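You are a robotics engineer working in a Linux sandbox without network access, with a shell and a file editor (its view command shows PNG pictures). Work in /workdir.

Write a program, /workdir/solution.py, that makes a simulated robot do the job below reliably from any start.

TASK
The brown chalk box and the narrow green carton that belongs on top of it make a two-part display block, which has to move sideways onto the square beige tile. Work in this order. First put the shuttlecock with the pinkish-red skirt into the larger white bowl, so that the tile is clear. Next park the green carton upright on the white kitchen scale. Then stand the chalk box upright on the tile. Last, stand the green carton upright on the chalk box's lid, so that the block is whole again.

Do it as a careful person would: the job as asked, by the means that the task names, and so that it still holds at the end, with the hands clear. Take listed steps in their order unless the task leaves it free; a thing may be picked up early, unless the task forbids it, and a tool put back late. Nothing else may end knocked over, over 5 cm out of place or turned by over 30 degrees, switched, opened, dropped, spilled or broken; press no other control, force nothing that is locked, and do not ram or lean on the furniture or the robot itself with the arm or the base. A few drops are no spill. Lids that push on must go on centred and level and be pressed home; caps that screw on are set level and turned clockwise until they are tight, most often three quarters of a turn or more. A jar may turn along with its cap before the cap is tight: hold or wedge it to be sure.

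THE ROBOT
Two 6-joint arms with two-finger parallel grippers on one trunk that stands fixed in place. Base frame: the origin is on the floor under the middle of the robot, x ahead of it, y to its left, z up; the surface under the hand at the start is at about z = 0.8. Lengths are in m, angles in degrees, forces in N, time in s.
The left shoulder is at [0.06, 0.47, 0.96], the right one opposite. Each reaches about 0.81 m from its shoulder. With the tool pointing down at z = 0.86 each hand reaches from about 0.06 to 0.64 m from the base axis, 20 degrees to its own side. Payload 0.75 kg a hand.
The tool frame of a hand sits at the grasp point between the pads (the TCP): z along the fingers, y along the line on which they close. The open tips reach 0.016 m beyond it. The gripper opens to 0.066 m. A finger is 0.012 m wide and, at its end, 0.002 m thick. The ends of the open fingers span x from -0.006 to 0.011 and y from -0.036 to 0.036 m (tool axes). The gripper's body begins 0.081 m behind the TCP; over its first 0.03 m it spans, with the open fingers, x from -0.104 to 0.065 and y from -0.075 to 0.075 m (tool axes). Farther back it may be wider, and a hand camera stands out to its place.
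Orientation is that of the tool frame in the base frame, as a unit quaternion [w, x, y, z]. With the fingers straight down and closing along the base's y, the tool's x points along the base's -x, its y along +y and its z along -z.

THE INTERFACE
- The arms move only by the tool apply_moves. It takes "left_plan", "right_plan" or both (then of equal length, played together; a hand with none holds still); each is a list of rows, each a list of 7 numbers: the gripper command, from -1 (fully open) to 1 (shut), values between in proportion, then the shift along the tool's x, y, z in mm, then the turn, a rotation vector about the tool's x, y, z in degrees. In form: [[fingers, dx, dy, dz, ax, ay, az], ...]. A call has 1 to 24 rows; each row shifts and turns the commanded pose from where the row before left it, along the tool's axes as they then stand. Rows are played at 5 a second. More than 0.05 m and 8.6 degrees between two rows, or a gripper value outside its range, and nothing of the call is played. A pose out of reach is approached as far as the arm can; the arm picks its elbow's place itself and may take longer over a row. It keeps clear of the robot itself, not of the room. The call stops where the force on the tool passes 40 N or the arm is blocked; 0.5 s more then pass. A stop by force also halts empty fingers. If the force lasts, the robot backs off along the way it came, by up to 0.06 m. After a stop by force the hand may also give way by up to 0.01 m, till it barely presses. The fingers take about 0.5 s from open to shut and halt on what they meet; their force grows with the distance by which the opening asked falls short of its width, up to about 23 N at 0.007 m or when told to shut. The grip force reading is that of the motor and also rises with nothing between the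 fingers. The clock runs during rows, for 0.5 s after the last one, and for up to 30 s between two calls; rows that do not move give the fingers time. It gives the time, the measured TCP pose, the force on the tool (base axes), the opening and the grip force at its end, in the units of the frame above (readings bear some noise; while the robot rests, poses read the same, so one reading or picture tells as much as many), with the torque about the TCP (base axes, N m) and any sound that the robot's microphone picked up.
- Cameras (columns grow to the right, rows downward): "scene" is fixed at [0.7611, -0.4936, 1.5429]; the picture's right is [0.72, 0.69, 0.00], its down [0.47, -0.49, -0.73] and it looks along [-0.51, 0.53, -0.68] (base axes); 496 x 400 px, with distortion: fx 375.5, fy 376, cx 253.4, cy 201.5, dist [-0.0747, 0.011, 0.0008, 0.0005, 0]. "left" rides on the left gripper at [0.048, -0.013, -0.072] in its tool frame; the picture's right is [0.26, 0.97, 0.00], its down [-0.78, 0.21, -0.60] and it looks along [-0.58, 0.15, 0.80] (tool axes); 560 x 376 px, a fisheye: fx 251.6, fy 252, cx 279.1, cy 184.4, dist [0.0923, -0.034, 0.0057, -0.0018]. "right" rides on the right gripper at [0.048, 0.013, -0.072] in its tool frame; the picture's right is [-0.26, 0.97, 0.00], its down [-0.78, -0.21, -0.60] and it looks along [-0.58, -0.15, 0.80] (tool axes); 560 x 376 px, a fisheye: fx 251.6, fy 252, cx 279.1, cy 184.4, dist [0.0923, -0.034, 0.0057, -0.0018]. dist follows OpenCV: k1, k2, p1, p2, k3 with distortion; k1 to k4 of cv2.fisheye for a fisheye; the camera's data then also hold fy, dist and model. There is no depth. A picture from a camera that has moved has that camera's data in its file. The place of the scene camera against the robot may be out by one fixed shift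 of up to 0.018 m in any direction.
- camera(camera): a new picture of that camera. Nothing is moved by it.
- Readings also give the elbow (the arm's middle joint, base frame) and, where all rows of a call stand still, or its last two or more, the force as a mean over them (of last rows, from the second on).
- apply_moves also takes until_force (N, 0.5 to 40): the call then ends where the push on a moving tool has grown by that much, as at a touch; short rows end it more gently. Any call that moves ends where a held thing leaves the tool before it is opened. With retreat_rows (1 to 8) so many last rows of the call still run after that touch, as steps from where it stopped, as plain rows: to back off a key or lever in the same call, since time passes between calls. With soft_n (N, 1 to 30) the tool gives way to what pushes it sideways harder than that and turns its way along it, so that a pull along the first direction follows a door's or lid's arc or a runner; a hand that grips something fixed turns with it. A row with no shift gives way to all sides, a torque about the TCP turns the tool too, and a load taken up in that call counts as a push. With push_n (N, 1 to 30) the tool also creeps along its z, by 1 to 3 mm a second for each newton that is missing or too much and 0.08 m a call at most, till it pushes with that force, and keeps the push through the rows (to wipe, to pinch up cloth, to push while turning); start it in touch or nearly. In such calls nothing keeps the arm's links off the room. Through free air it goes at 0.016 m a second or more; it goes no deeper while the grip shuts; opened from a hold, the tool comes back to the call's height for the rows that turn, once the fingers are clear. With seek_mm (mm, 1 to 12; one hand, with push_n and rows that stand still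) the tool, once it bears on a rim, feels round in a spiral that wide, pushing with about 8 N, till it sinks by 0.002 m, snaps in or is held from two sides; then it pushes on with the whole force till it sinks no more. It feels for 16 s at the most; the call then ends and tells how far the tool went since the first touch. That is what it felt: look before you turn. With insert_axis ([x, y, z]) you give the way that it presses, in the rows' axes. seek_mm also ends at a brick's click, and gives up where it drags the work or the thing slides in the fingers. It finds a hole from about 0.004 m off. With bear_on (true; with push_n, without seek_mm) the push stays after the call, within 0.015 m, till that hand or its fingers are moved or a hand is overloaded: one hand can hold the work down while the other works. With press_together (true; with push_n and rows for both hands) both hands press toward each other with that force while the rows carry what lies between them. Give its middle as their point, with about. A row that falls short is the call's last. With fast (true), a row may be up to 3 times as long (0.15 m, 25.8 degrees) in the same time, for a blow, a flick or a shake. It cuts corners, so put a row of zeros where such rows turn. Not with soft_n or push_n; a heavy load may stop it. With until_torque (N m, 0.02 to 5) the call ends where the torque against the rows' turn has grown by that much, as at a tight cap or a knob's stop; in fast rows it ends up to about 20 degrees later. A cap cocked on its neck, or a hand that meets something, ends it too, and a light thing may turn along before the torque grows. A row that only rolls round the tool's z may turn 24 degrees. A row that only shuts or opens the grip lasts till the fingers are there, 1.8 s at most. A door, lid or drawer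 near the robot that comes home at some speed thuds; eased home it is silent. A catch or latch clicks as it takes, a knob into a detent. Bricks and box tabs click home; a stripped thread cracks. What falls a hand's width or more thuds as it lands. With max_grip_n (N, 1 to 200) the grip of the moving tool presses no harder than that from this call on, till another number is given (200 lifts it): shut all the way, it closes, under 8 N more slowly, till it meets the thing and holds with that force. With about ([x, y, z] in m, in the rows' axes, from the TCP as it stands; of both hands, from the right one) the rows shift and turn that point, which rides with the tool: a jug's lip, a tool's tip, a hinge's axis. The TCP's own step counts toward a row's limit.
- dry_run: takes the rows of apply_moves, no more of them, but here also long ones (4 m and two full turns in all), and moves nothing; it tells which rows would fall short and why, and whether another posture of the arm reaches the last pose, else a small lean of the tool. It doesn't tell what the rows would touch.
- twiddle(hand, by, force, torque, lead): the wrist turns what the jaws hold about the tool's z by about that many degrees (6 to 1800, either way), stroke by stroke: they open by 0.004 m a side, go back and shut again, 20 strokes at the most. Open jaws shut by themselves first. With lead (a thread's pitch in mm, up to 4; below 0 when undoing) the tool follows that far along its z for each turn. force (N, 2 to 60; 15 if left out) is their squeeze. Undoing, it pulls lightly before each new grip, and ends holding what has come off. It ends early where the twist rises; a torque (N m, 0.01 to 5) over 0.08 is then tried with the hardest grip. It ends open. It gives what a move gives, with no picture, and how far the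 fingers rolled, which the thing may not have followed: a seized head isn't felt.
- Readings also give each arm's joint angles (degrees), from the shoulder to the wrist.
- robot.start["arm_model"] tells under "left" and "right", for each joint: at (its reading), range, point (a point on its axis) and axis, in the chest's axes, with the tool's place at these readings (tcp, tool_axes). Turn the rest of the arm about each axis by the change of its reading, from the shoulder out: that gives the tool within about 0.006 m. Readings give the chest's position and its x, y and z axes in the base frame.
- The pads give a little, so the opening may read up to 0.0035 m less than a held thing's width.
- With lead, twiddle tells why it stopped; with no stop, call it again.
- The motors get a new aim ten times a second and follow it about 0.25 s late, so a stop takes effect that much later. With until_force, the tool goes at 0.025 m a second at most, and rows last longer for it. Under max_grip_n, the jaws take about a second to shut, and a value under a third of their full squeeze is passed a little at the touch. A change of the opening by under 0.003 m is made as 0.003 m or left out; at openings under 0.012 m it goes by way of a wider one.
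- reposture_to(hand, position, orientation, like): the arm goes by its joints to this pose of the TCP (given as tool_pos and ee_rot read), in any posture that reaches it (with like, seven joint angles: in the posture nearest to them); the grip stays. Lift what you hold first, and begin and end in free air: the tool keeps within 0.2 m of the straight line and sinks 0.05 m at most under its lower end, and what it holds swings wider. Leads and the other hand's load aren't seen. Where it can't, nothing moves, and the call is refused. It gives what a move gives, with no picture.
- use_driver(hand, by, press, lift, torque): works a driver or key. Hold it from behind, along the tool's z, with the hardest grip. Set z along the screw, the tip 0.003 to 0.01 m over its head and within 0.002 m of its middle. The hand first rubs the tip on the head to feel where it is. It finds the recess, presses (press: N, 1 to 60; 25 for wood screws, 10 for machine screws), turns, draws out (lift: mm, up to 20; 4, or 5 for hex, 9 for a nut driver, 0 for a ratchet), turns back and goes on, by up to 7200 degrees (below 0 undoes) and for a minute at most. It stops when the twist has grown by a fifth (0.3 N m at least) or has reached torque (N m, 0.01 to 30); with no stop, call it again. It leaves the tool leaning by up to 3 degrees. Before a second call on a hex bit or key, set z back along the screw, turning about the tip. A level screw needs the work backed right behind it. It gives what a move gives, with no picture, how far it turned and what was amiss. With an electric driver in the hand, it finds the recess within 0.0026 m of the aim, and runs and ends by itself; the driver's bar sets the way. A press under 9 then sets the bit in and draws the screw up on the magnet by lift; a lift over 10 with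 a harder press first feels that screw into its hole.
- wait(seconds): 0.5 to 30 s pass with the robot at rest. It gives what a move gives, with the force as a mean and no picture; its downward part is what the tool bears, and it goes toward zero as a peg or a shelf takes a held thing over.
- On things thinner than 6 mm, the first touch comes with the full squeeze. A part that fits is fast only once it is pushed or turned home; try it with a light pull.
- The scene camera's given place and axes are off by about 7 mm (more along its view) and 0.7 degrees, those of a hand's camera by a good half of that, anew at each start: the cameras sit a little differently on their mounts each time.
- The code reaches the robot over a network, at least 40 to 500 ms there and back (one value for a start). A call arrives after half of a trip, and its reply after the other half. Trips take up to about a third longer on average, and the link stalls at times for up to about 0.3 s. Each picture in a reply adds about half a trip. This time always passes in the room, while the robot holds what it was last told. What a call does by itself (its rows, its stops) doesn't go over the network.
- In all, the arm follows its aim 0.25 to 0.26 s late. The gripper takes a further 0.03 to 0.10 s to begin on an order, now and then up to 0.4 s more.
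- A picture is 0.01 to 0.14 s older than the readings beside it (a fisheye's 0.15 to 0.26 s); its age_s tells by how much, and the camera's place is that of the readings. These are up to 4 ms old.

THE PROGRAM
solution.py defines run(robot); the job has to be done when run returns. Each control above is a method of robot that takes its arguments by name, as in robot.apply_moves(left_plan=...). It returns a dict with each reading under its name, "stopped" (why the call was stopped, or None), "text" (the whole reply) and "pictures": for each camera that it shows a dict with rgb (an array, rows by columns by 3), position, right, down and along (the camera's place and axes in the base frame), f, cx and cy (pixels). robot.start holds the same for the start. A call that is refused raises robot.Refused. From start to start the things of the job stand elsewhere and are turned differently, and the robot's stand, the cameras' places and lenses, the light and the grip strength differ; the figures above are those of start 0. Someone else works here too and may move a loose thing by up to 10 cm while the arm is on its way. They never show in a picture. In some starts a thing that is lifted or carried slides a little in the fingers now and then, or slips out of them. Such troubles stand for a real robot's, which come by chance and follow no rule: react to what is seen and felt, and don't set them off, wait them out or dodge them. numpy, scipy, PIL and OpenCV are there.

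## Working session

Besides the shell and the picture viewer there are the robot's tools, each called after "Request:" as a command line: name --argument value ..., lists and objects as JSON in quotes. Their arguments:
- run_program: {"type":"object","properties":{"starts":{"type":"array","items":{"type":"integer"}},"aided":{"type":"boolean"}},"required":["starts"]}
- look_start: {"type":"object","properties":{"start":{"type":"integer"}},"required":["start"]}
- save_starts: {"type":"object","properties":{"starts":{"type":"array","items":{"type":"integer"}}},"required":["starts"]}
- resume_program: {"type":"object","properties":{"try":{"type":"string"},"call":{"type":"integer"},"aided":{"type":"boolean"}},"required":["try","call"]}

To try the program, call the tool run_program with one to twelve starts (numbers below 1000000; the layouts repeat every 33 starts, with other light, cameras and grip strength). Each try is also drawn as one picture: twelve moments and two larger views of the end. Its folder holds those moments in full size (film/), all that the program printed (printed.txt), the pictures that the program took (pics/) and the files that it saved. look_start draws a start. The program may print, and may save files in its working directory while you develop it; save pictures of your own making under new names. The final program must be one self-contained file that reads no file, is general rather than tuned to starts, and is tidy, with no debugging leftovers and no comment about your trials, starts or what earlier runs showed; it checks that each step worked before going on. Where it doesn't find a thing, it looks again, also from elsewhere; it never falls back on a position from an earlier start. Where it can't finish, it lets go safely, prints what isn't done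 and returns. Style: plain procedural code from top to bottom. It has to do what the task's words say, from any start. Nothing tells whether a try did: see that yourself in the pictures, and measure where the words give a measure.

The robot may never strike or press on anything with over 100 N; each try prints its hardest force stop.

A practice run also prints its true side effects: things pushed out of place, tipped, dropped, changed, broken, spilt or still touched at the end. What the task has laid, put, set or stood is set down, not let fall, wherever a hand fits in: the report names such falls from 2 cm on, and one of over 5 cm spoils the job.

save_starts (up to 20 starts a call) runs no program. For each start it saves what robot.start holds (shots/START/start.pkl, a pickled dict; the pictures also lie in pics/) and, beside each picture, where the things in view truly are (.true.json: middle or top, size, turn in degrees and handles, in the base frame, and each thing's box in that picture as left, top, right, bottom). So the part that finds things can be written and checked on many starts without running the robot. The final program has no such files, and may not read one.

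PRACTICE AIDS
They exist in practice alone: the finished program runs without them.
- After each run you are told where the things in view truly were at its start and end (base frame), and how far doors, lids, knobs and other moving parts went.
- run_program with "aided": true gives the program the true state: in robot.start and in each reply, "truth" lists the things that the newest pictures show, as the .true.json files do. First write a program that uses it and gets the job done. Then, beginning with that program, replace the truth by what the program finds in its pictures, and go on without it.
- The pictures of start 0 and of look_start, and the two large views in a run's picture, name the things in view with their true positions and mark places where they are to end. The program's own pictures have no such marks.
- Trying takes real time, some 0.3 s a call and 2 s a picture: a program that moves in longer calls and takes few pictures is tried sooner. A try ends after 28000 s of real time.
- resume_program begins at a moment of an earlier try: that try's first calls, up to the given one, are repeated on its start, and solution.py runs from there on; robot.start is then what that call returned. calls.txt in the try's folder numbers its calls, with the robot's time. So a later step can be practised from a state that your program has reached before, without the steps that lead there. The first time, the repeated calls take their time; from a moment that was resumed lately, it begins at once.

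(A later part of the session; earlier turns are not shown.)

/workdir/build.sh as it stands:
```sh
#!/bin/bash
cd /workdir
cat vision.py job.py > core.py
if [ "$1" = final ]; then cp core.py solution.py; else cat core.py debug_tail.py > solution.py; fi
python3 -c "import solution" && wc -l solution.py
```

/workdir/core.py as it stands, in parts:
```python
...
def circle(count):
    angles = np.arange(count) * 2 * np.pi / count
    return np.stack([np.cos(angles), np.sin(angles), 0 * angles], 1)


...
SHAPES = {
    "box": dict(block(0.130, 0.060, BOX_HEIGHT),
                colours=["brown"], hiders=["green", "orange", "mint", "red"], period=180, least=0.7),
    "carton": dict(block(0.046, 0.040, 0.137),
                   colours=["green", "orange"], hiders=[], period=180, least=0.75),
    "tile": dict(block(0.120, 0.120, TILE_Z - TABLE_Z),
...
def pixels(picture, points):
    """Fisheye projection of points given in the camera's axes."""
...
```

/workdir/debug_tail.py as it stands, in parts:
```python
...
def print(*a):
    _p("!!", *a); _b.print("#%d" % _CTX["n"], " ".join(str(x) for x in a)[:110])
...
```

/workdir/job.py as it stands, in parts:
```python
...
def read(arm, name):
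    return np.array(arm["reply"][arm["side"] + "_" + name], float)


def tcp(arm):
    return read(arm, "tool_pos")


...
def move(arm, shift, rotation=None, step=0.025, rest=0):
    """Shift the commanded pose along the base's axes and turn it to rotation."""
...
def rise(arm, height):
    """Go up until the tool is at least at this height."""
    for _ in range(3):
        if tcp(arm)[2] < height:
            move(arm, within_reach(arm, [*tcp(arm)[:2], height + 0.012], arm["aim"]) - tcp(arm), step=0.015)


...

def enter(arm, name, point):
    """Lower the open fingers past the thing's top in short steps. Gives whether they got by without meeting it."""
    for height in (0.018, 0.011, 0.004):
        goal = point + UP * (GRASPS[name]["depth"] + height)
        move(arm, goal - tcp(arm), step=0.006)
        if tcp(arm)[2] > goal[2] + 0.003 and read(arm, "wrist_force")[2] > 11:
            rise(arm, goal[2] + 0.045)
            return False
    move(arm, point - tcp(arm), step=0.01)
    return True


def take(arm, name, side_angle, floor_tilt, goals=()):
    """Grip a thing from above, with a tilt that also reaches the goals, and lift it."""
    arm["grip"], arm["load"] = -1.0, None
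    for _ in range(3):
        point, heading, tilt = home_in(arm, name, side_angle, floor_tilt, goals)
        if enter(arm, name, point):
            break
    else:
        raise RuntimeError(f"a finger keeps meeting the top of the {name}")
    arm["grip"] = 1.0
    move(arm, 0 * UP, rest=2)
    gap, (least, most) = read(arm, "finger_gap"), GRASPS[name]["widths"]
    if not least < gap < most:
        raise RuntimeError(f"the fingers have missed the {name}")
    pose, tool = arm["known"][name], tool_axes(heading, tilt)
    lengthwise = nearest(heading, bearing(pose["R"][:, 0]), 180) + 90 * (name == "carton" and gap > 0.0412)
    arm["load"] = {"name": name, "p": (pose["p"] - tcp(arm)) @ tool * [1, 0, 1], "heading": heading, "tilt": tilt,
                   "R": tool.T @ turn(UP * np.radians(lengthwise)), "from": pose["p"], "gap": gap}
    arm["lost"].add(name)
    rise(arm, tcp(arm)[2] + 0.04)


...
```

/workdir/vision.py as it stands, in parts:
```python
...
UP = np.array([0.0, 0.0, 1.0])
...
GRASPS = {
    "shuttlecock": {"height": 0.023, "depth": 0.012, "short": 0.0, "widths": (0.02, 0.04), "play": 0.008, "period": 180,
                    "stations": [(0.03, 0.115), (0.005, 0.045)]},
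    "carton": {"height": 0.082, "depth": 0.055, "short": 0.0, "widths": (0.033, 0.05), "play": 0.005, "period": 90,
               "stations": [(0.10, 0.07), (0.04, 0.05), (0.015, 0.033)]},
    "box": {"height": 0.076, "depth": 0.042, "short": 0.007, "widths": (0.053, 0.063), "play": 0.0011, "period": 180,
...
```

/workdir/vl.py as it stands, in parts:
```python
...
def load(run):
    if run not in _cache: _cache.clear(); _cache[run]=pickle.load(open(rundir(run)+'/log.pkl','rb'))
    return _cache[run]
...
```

View /workdir/m259.png

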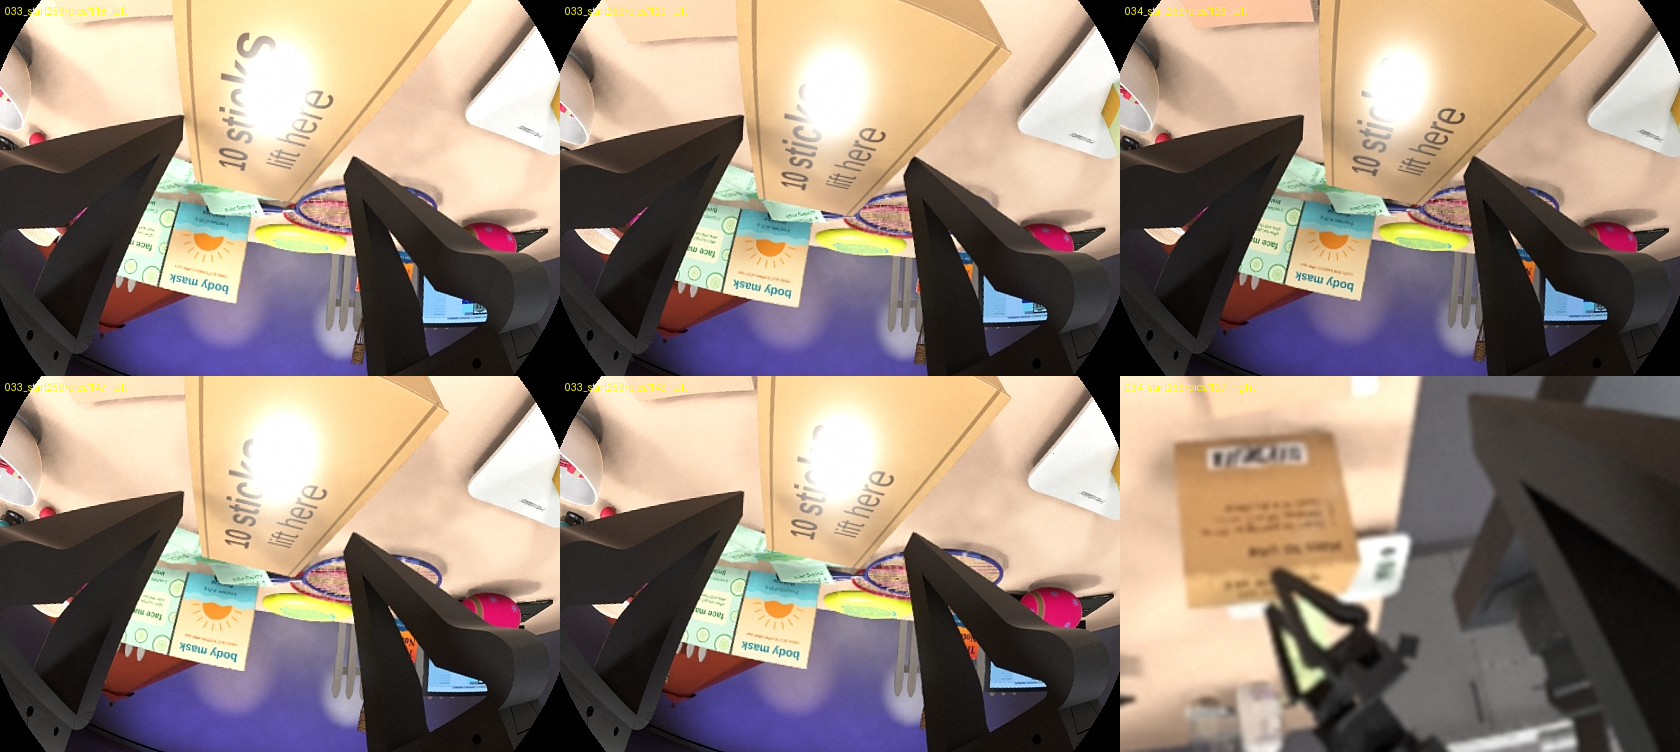

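```bash
cd /workdir && cp job.py job_032.py && cp vision.py vision_032.py && python3 - <<'EOF'
j=open('job.py').read()
old=j[j.index("def enter("):j.index("def take(")]
new='''def enter(arm, name, point):
    """Lower the open fingers past the thing's top in short steps. Gives whether they got by without meeting it."""
    depth = GRASPS[name]["depth"]
    for height in np.arange(depth + 0.018, 0.012, -0.007):
        goal = point + UP * height
        move(arm, goal - tcp(arm), step=0.006)
        if tcp(arm)[2] > goal[2] + 0.003 and read(arm, "wrist_force")[2] > 11:
            rise(arm, point[2] + depth + 0.055)
            return False
    move(arm, point - tcp(arm), step=0.01)
    return True


'''
open('job.py','w').write(j.replace(old,new))
EOF
diff job_032.py job.py
cat > inject7.py <<'EOF'


# ---- INJECTION: first descent beside box / carton is misplaced and too high ----
_enter, _seen = enter, set()
def enter(arm, name, point):
    if name != "shuttlecock" and name not in _seen:
        _seen.add(name)
        side = arm["aim"][:, 1] * [1, 1, 0] * (1 if int(arm["robot"].start["left_tool_pos"][0] * 1e4) % 2 else -1)
        point = point + side * (0.007 if name == "box" else 0.016) + UP * 0.008
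        ok = _enter(arm, name, point)
        print("INJECT", name, "got by" if ok else "met")
        return ok
    ok = _enter(arm, name, point)
    if not ok: print("MET", name)
    return ok
EOF
./build.sh && cat inject7.py >> solution.py
```

```text
206,207c206,208
<     for height in (0.018, 0.011, 0.004):
<         goal = point + UP * (GRASPS[name]["depth"] + height)
---
>     depth = GRASPS[name]["depth"]
>     for height in np.arange(depth + 0.018, 0.012, -0.007):
>         goal = point + UP * height
210c211
<             rise(arm, goal[2] + 0.045)
---
>             rise(arm, point[2] + depth + 0.055)
977 solution.py
```

Request:
run_program --starts '[259,248,59,103]' --aided true

```text
start 259: the program ran to its end; ended at 307 s after 200 calls; force stops 0; side effects: none; picture: runs/035_start259/film.png
truly, at the start (base frame, m): pink shuttlecock middle [0.361, -0.062, 0.831], turned -84.0 degrees; mixing bowl middle [0.483, -0.233, 0.834], turned -84.0 degrees; gel carton middle [0.44, 0.105, 0.986], turned 171.0 degrees; kitchen scale pan top [0.418, 0.35, 0.818], turned -90.0 degrees; chalk box middle [0.44, 0.105, 0.858], turned 171.0 degrees; swatch tile middle [0.4, -0.03, 0.806], turned -90.0 degrees; chalk box lid middle [0.44, 0.105, 0.918], turned to -0.0 degrees (shut 0.0, open 170.0); gel carton lid middle [0.44, 0.106, 1.055], turned to -0.0 degrees (shut 0.0, open 170.0); kitchen scale tare button middle [0.314, 0.295, 0.819], slid to -0.0 (shut 0.0, open 0.002); kitchen scale middle [0.4, 0.35, 0.809], turned -90.0 degrees
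truly, at the end (base frame, m): pink shuttlecock middle [0.488, -0.232, 0.838], turned -105.0 degrees; mixing bowl middle [0.483, -0.233, 0.834], turned -84.0 degrees; gel carton middle [0.409, -0.041, 0.998], turned 129.0 degrees; kitchen scale pan top [0.418, 0.35, 0.818], turned -90.0 degrees; chalk box middle [0.406, -0.036, 0.87], turned 129.0 degrees; swatch tile middle [0.4, -0.031, 0.806], turned -90.0 degrees; chalk box lid middle [0.406, -0.036, 0.93], turned to -0.0 degrees (shut 0.0, open 170.0); gel carton lid middle [0.409, -0.041, 1.067], turned to -0.0 degrees (shut 0.0, open 170.0); kitchen scale tare button middle [0.314, 0.295, 0.819], slid to -0.0 (shut 0.0, open 0.002); blue shuttlecock middle [0.705, -0.368, 0.821], turned 25.0 degrees; lid middle [0.355, -0.57, 0.848], turned -90.0 degrees; kitchen scale middle [0.4, 0.35, 0.809], turned -90.0 degrees; aloe gel jar middle [0.355, -0.57, 0.825], turned -90.0 degrees
truly, parts that move: chalk box lid turns from 0 (shut) to 170 (open) degrees: -0 at the start, -0 to -0 on the way, -0 at the end; gel carton lid turns from 0 (shut) to 170 (open) degrees: -0 at the start, -0 to -0 on the way, -0 at the end; kitchen scale tare button slides from 0 (shut) to 2 (open) mm: -0 at the start, -0 to -0 on the way, -0 at the end
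#44 INJECT carton got by
#106 INJECT box met
#200 Done.

start 248: the program ran to its end; ended at 312 s after 226 calls; force stops 0; side effects: none; picture: runs/035_start248/film.png
truly, at the start (base frame, m): pink shuttlecock middle [0.261, -0.062, 0.831], turned -84.0 degrees; mixing bowl middle [0.29, -0.239, 0.834], turned 20.0 degrees; gel carton middle [0.323, 0.094, 0.986], turned -180.0 degrees; kitchen scale pan top [0.318, 0.35, 0.818], turned -90.0 degrees; chalk box middle [0.323, 0.094, 0.858], turned -180.0 degrees; swatch tile middle [0.3, -0.03, 0.806], turned -90.0 degrees; chalk box lid middle [0.323, 0.095, 0.918], turned to -0.0 degrees (shut 0.0, open 170.0); gel carton lid middle [0.323, 0.095, 1.055], turned to -0.0 degrees (shut 0.0, open 170.0); kitchen scale tare button middle [0.214, 0.295, 0.819], slid to -0.0 (shut 0.0, open 0.002); kitchen scale middle [0.3, 0.35, 0.809], turned -90.0 degrees
truly, at the end (base frame, m): pink shuttlecock middle [0.29, -0.231, 0.839], turned 173.0 degrees; mixing bowl middle [0.29, -0.239, 0.834], turned 20.0 degrees; gel carton middle [0.301, -0.04, 0.998], turned -153.0 degrees; kitchen scale pan top [0.318, 0.35, 0.818], turned -90.0 degrees; chalk box middle [0.301, -0.038, 0.87], turned 117.0 degrees; swatch tile middle [0.3, -0.031, 0.806], turned -90.0 degrees; chalk box lid middle [0.302, -0.038, 0.93], turned to -0.0 degrees (shut 0.0, open 170.0); gel carton lid middle [0.3, -0.039, 1.067], turned to -0.0 degrees (shut 0.0, open 170.0); kitchen scale tare button middle [0.214, 0.295, 0.819], slid to -0.0 (shut 0.0, open 0.002); kitchen scale middle [0.3, 0.35, 0.809], turned -90.0 degrees; blue shuttlecock middle [0.605, -0.368, 0.821], turned 25.0 degrees
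truly, parts that move: chalk box lid turns from 0 (shut) to 170 (open) degrees: -0 at the start, -0 to -0 on the way, -0 at the end; gel carton lid turns from 0 (shut) to 170 (open) degrees: -0 at the start, -0 to -0 on the way, -0 at the end; kitchen scale tare button slides from 0 (shut) to 2 (open) mm: -0 at the start, -0 to -0 on the way, -0 at the end; water mist bottle trigger turns from 0 (shut) to 20 (open) degrees: -0 at the start, -0 to -0 on the way, -0 at the end; after sun lotion pump bottle pump slides from 0 (shut) to 13 (open) mm: -0 at the start, -0 to -0 on the way, -0 at the end; gel carton tuck flap turns from 0 (shut) to 80 (open) degrees: 0.1 at the start, 0.1 to 1.1 on the way, 1.1 at the end
#50 INJECT carton met
#107 watch: the tile is not to be seen
#121 INJECT box met
#152 stand box on tile: the tile is not to be seen
#226 Done.

start 59: the program ran to its end; ended at 338 s after 206 calls; force stops 0; side effects: none; picture: runs/035_start59/film.png
truly, at the start (base frame, m): pink shuttlecock middle [0.311, -0.062, 0.831], turned -84.0 degrees; mixing bowl middle [0.367, -0.288, 0.834], turned -172.0 degrees; gel carton middle [0.465, 0.092, 0.986], turned 83.0 degrees; kitchen scale pan top [0.368, 0.35, 0.818], turned -90.0 degrees; chalk box middle [0.465, 0.092, 0.858], turned 83.0 degrees; swatch tile middle [0.35, -0.03, 0.806], turned -90.0 degrees; chalk box lid middle [0.465, 0.092, 0.918], turned to -0.0 degrees (shut 0.0, open 170.0); gel carton lid middle [0.466, 0.092, 1.055], turned to -0.0 degrees (shut 0.0, open 170.0); kitchen scale tare button middle [0.264, 0.295, 0.819], slid to -0.0 (shut 0.0, open 0.002); kitchen scale middle [0.35, 0.35, 0.809], turned -90.0 degrees
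truly, at the end (base frame, m): pink shuttlecock middle [0.371, -0.282, 0.838], turned -89.0 degrees; mixing bowl middle [0.367, -0.288, 0.834], turned -172.0 degrees; gel carton middle [0.354, -0.042, 0.998], turned 32.0 degrees; kitchen scale pan top [0.368, 0.35, 0.818], turned -90.0 degrees; chalk box middle [0.352, -0.038, 0.87], turned 121.0 degrees; swatch tile middle [0.35, -0.031, 0.806], turned -90.0 degrees; chalk box lid middle [0.353, -0.038, 0.93], turned to -0.0 degrees (shut 0.0, open 170.0); gel carton lid middle [0.354, -0.043, 1.067], turned to -0.0 degrees (shut 0.0, open 170.0); kitchen scale tare button middle [0.264, 0.295, 0.819], slid to -0.0 (shut 0.0, open 0.002); lid middle [0.305, -0.57, 0.848], turned -90.0 degrees; kitchen scale middle [0.35, 0.35, 0.809], turned -90.0 degrees; blue shuttlecock middle [0.655, -0.368, 0.821], turned 25.0 degrees; aloe gel jar middle [0.305, -0.57, 0.825], turned -90.0 degrees
truly, parts that move: chalk box lid turns from 0 (shut) to 170 (open) degrees: -0 at the start, -0 to -0 on the way, -0 at the end; gel carton lid turns from 0 (shut) to 170 (open) degrees: -0 at the start, -0 to -0 on the way, -0 at the end; kitchen scale tare button slides from 0 (shut) to 2 (open) mm: -0 at the start, -0 to -0 on the way, -0 at the end
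#38 INJECT carton met
#115 INJECT box met
#206 Done.

start 103: the program ran to its end; ended at 285 s after 197 calls; force stops 0; side effects: none; picture: runs/035_start103/film.png
truly, at the start (base frame, m): pink shuttlecock middle [0.311, -0.062, 0.831], turned -84.0 degrees; mixing bowl middle [0.341, -0.275, 0.834], turned 89.0 degrees; gel carton middle [0.361, 0.113, 0.986], turned -169.0 degrees; kitchen scale pan top [0.368, 0.35, 0.818], turned -90.0 degrees; chalk box middle [0.361, 0.113, 0.858], turned -169.0 degrees; swatch tile middle [0.35, -0.03, 0.806], turned -90.0 degrees; chalk box lid middle [0.361, 0.113, 0.918], turned to -0.0 degrees (shut 0.0, open 170.0); gel carton lid middle [0.361, 0.113, 1.055], turned to -0.0 degrees (shut 0.0, open 170.0); kitchen scale tare button middle [0.264, 0.295, 0.819], slid to -0.0 (shut 0.0, open 0.002); kitchen scale middle [0.35, 0.35, 0.809], turned -90.0 degrees
truly, at the end (base frame, m): pink shuttlecock middle [0.345, -0.274, 0.838], turned -89.0 degrees; mixing bowl middle [0.341, -0.275, 0.834], turned 89.0 degrees; gel carton middle [0.359, -0.035, 0.998], turned -149.0 degrees; kitchen scale pan top [0.368, 0.35, 0.818], turned -90.0 degrees; chalk box middle [0.353, -0.037, 0.87], turned 118.0 degrees; swatch tile middle [0.35, -0.031, 0.806], turned -90.0 degrees; chalk box lid middle [0.353, -0.037, 0.93], turned to -0.0 degrees (shut 0.0, open 170.0); gel carton lid middle [0.359, -0.034, 1.067], turned to -0.0 degrees (shut 0.0, open 170.0); kitchen scale tare button middle [0.264, 0.295, 0.819], slid to -0.0 (shut 0.0, open 0.002); kitchen scale middle [0.35, 0.35, 0.809], turned -90.0 degrees; blue shuttlecock middle [0.654, -0.368, 0.821], turned 25.0 degrees
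truly, parts that move: chalk box lid turns from 0 (shut) to 170 (open) degrees: -0 at the start, -0 to -0 on the way, -0 at the end; gel carton lid turns from 0 (shut) to 170 (open) degrees: -0 at the start, -0 to -0 on the way, -0 at the end; kitchen scale tare button slides from 0 (shut) to 2 (open) mm: -0 at the start, -0 to -0 on the way, -0 at the end; after sun lotion pump bottle pump slides from 0 (shut) to 13 (open) mm: -0 at the start, -0 to -0 on the way, -0 at the end; gel carton tuck flap turns from 0 (shut) to 80 (open) degrees: 0.1 at the start, 0.1 to 1.1 on the way, 1.1 at the end
#43 INJECT carton met
#108 INJECT box met
#197 Done.
```

```bash
cd /workdir && cp final_032.py solution.py; for d in runs/035*; do echo == $d; grep -B5 "INJECT\|MET" $d/log.txt | grep -v FIND | sed 's/ J \[[^]]*\]//' | cut -c1-120; done
```

```text
== runs/035_start103
 mv l #39 [-14 -17 -7] -> [346 105 1092] F [3 -2 8] g66.0 N0 
 mv l #40 [-2 1 -14] -> [346 105 1077] F [10 -10 15] g66.0 N0 
 mv l #41 [-2 2 -6] -> [345 106 1077] F [11 -10 19] g66.0 N0 
 mv l #42 [0 0 57] -> [340 109 1121] F [-12 13 -12] g66.0 N0 
 mv l #43 [0 0 13] -> [340 109 1134] F [-12 13 -12] g66.0 N0 
!! INJECT carton met
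--
 mv l #104 [0 -5 -2] -> [351 102 934] F [-8 16 -3] g66.0 N0 
 mv l #105 [0 1 -7] -> [351 101 934] F [-4 4 7] g66.0 N0 
 mv l #106 [0 2 -14] -> [353 100 934] F [-1 -6 26] g66.0 N0 
 mv l #107 [0 0 56] -> [349 104 953] F [-2 1 -9] g66.0 N0 
 mv l #108 [0 0 37] -> [350 103 989] F [-2 2 -9] g66.0 N0 
!! INJECT box met
== runs/035_start248
 mv l #47 [15 -15 -5] -> [337 92 1082] F [-11 11 -8] g66.1 N0 
 mv l #48 [0 1 -7] -> [338 91 1077] F [2 -3 6] g66.1 N0 
 mv l #49 [-1 2 -9] -> [337 92 1074] F [8 -8 17] g66.1 N0 
 mv l #50 [0 0 56] -> [336 94 1122] F [-11 11 -9] g66.1 N0 
!! INJECT carton met
--
 mv l #117 [2 1 0] -> [316 101 936] F [1 -10 2] g66.1 N0 
 mv l #118 [1 1 -7] -> [316 100 935] F [0 -11 9] g65.8 N0 
 mv l #119 [1 2 -13] -> [317 98 934] F [-1 -9 17] g65.8 N0 
 mv l #120 [0 0 59] -> [319 106 964] F [0 -1 -8] g66.1 N0 
 mv l #121 [0 0 29] -> [320 106 993] F [-1 0 -8] g66.1 N0 
!! INJECT box met
== runs/035_start259
 mv l #40 [1 0 -10] -> [446 119 1050] F [9 -11 6] g66.0 N0 
 mv l #41 [1 0 -8] -> [447 119 1045] F [6 -9 6] g66.0 N0 
 mv l #42 [0 0 -10] -> [446 119 1038] F [4 -8 6] g66.0 N0 
 mv l #43 [1 0 -10] -> [446 120 1030] F [4 -6 7] g66.0 N0 
 mv l #44 [1 -1 -19] -> [447 119 1015] F [2 -3 8] g66.0 N0 
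!! INJECT carton got by
--
 mv l #102 [1 2 -3] -> [439 111 940] F [6 -8 4] g66.0 N0 
 mv l #103 [0 0 -7] -> [439 111 938] F [2 -4 7] g65.8 N0 
 mv l #104 [0 0 -12] -> [440 106 936] F [3 -8 16] g65.8 N0 
 mv l #105 [0 0 59] -> [438 114 960] F [-1 1 -10] g66.0 N0 
 mv l #106 [0 0 36] -> [438 113 995] F [-1 2 -10] g66.0 N0 
!! INJECT box met
== runs/035_start59
 mv l #35 [21 13 -14] -> [470 107 1085] F [0 -2 5] g65.9 N0 
 mv l #36 [-1 1 -10] -> [469 108 1074] F [0 -4 6] g65.9 N0 
 mv l #37 [0 0 -6] -> [471 107 1072] F [8 -11 12] g65.9 N0 
 mv l #38 [0 0 59] -> [468 109 1120] F [-8 11 -8] g65.9 N0 
!! INJECT carton met
--
 mv l #111 [2 -1 -10] -> [474 98 935] F [-12 5 2] g65.9 N0 
 mv l #112 [-1 0 -8] -> [476 96 933] F [3 -1 6] g65.9 N0 
 mv l #113 [-3 1 -12] -> [476 93 931] F [14 -7 15] g65.9 N0 
 mv l #114 [0 0 59] -> [473 99 953] F [0 -1 -8] g65.9 N0 
 mv l #115 [0 0 38] -> [474 99 991] F [0 -1 -7] g65.9 N0 
!! INJECT box met
```

```bash
cd /workdir && grep "FIND.* tile \|!!" runs/035_start248/log.txt | cut -c1-150; python3 - <<'EOF'
import pickle,numpy as np,cv2,sys
sys.path.insert(0,'.')
import core as S
from PIL import Image
L=pickle.load(open('runs/035_start248/log.pkl','rb'))
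T=[(i,e) for i,e in enumerate(L) if e['name']=='tile']
ims=[]
for i,e in T[:2]+T[2::3][:4]:
    im=np.ascontiguousarray(e['picture']['rgb']).copy()
    axes,place=e['mount']; lean=e['pose']['lean']
    A=lean@e['tool']@axes; eye=e['tcp']+lean@e['tool']@place
    pts=S.SHAPES['tile']['edges'][::3,0]@e['pose']['R'].T+e['pose']['p']
    for x,y in S.pixels(e['picture'],(pts-eye)@A): cv2.circle(im,(int(x),int(y)),1,(0,0,255),-1)
    cv2.putText(im,f"{i} {e['ok']}",(5,20),0,0.7,(255,0,0),2)
    ims.append(im[:260,100:500])
while len(ims)<6: ims.append(0*ims[0])
Image.fromarray(np.vstack([np.hstack(ims[:3]),np.hstack(ims[3:])])).save('m248b.png')
EOF
```

```text
!! INJECT carton met
FIND 25 r r0.12 lean [-1.7 -2.1] tile [277 -53 800] -1/0 e0.75 f0.13 sh1.00 m0.90 err [-23 -23 0] -1 REJECTED
FIND 26 r r0.24 lean [ 1.  -0.8] tile [298 -31 795] -3/0 e0.93 f0.06 sh1.00 m0.96 err [-2 -1 -5] -3 REJECTED
FIND 27 r r0.24 lean [ 2.  -1.4] tile [301 -25 798] -2/0 e0.94 f0.06 sh0.99 m0.97 err [1 5 -2] -2 REJECTED
FIND 28 r r0.24 lean [-0.5 -3.4] tile [636 -287 799] -4/0 e0.61 f0.29 sh1.00 m0.72 err [336 -257 -1] -4 REJECTED
!! watch: the tile is not to be seen
!! INJECT box met
FIND 39 r r0.24 lean [ 0.4 -0.5] tile [297 -35 795] 88/0 e0.90 f0.08 sh1.00 m0.93 err [-3 -5 -5] -2 REJECTED
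FIND 40 r r0.24 lean [ 0.1 -2. ] tile [303 -36 797] -1/0 e0.85 f0.24 sh0.99 m0.95 err [3 -6 -3] -1 REJECTED
FIND 41 r r0.24 lean [-1.3 -3.5] tile [639 -290 799] 87/0 e0.64 f0.29 sh1.00 m0.76 err [339 -260 -1] -3 REJECTED
!! stand box on tile: the tile is not to be seen
FIND 42 r r0.24 lean [ 1.4 -1.3] tile [298 -37 797] -2/0 e0.84 f0.31 sh0.99 m0.96 err [-2 -7 -3] -2 REJECTED
FIND 43 r r0.24 lean [-0. -3.] tile [632 -285 800] -4/0 e0.59 f0.30 sh1.00 m0.71 err [332 -255 0] -4 REJECTED
FIND 44 r r0.24 lean [ 0.2 -0.5] tile [295 -36 795] -1/0 e0.85 f0.30 sh1.00 m0.97 err [-5 -6 -5] -1 
FIND 45 r r0.12 lean [ 0.3 -1.9] tile [303 -32 793] -1/0 e0.89 f0.12 sh1.00 m1.04 err [3 -2 -7] -1 
FIND 47 r r0.12 lean [ 0.2 -1.8] tile [303 -33 794] -1/0 e0.90 f0.10 sh1.00 m1.04 err [3 -3 -6] -1 
FIND 49 r r0.12 lean [ 0.1 -1.8] tile [303 -33 794] -1/0 e0.95 f0.73 sh0.50 m1.27 err [3 -3 -6] -1 
!! Done.
```

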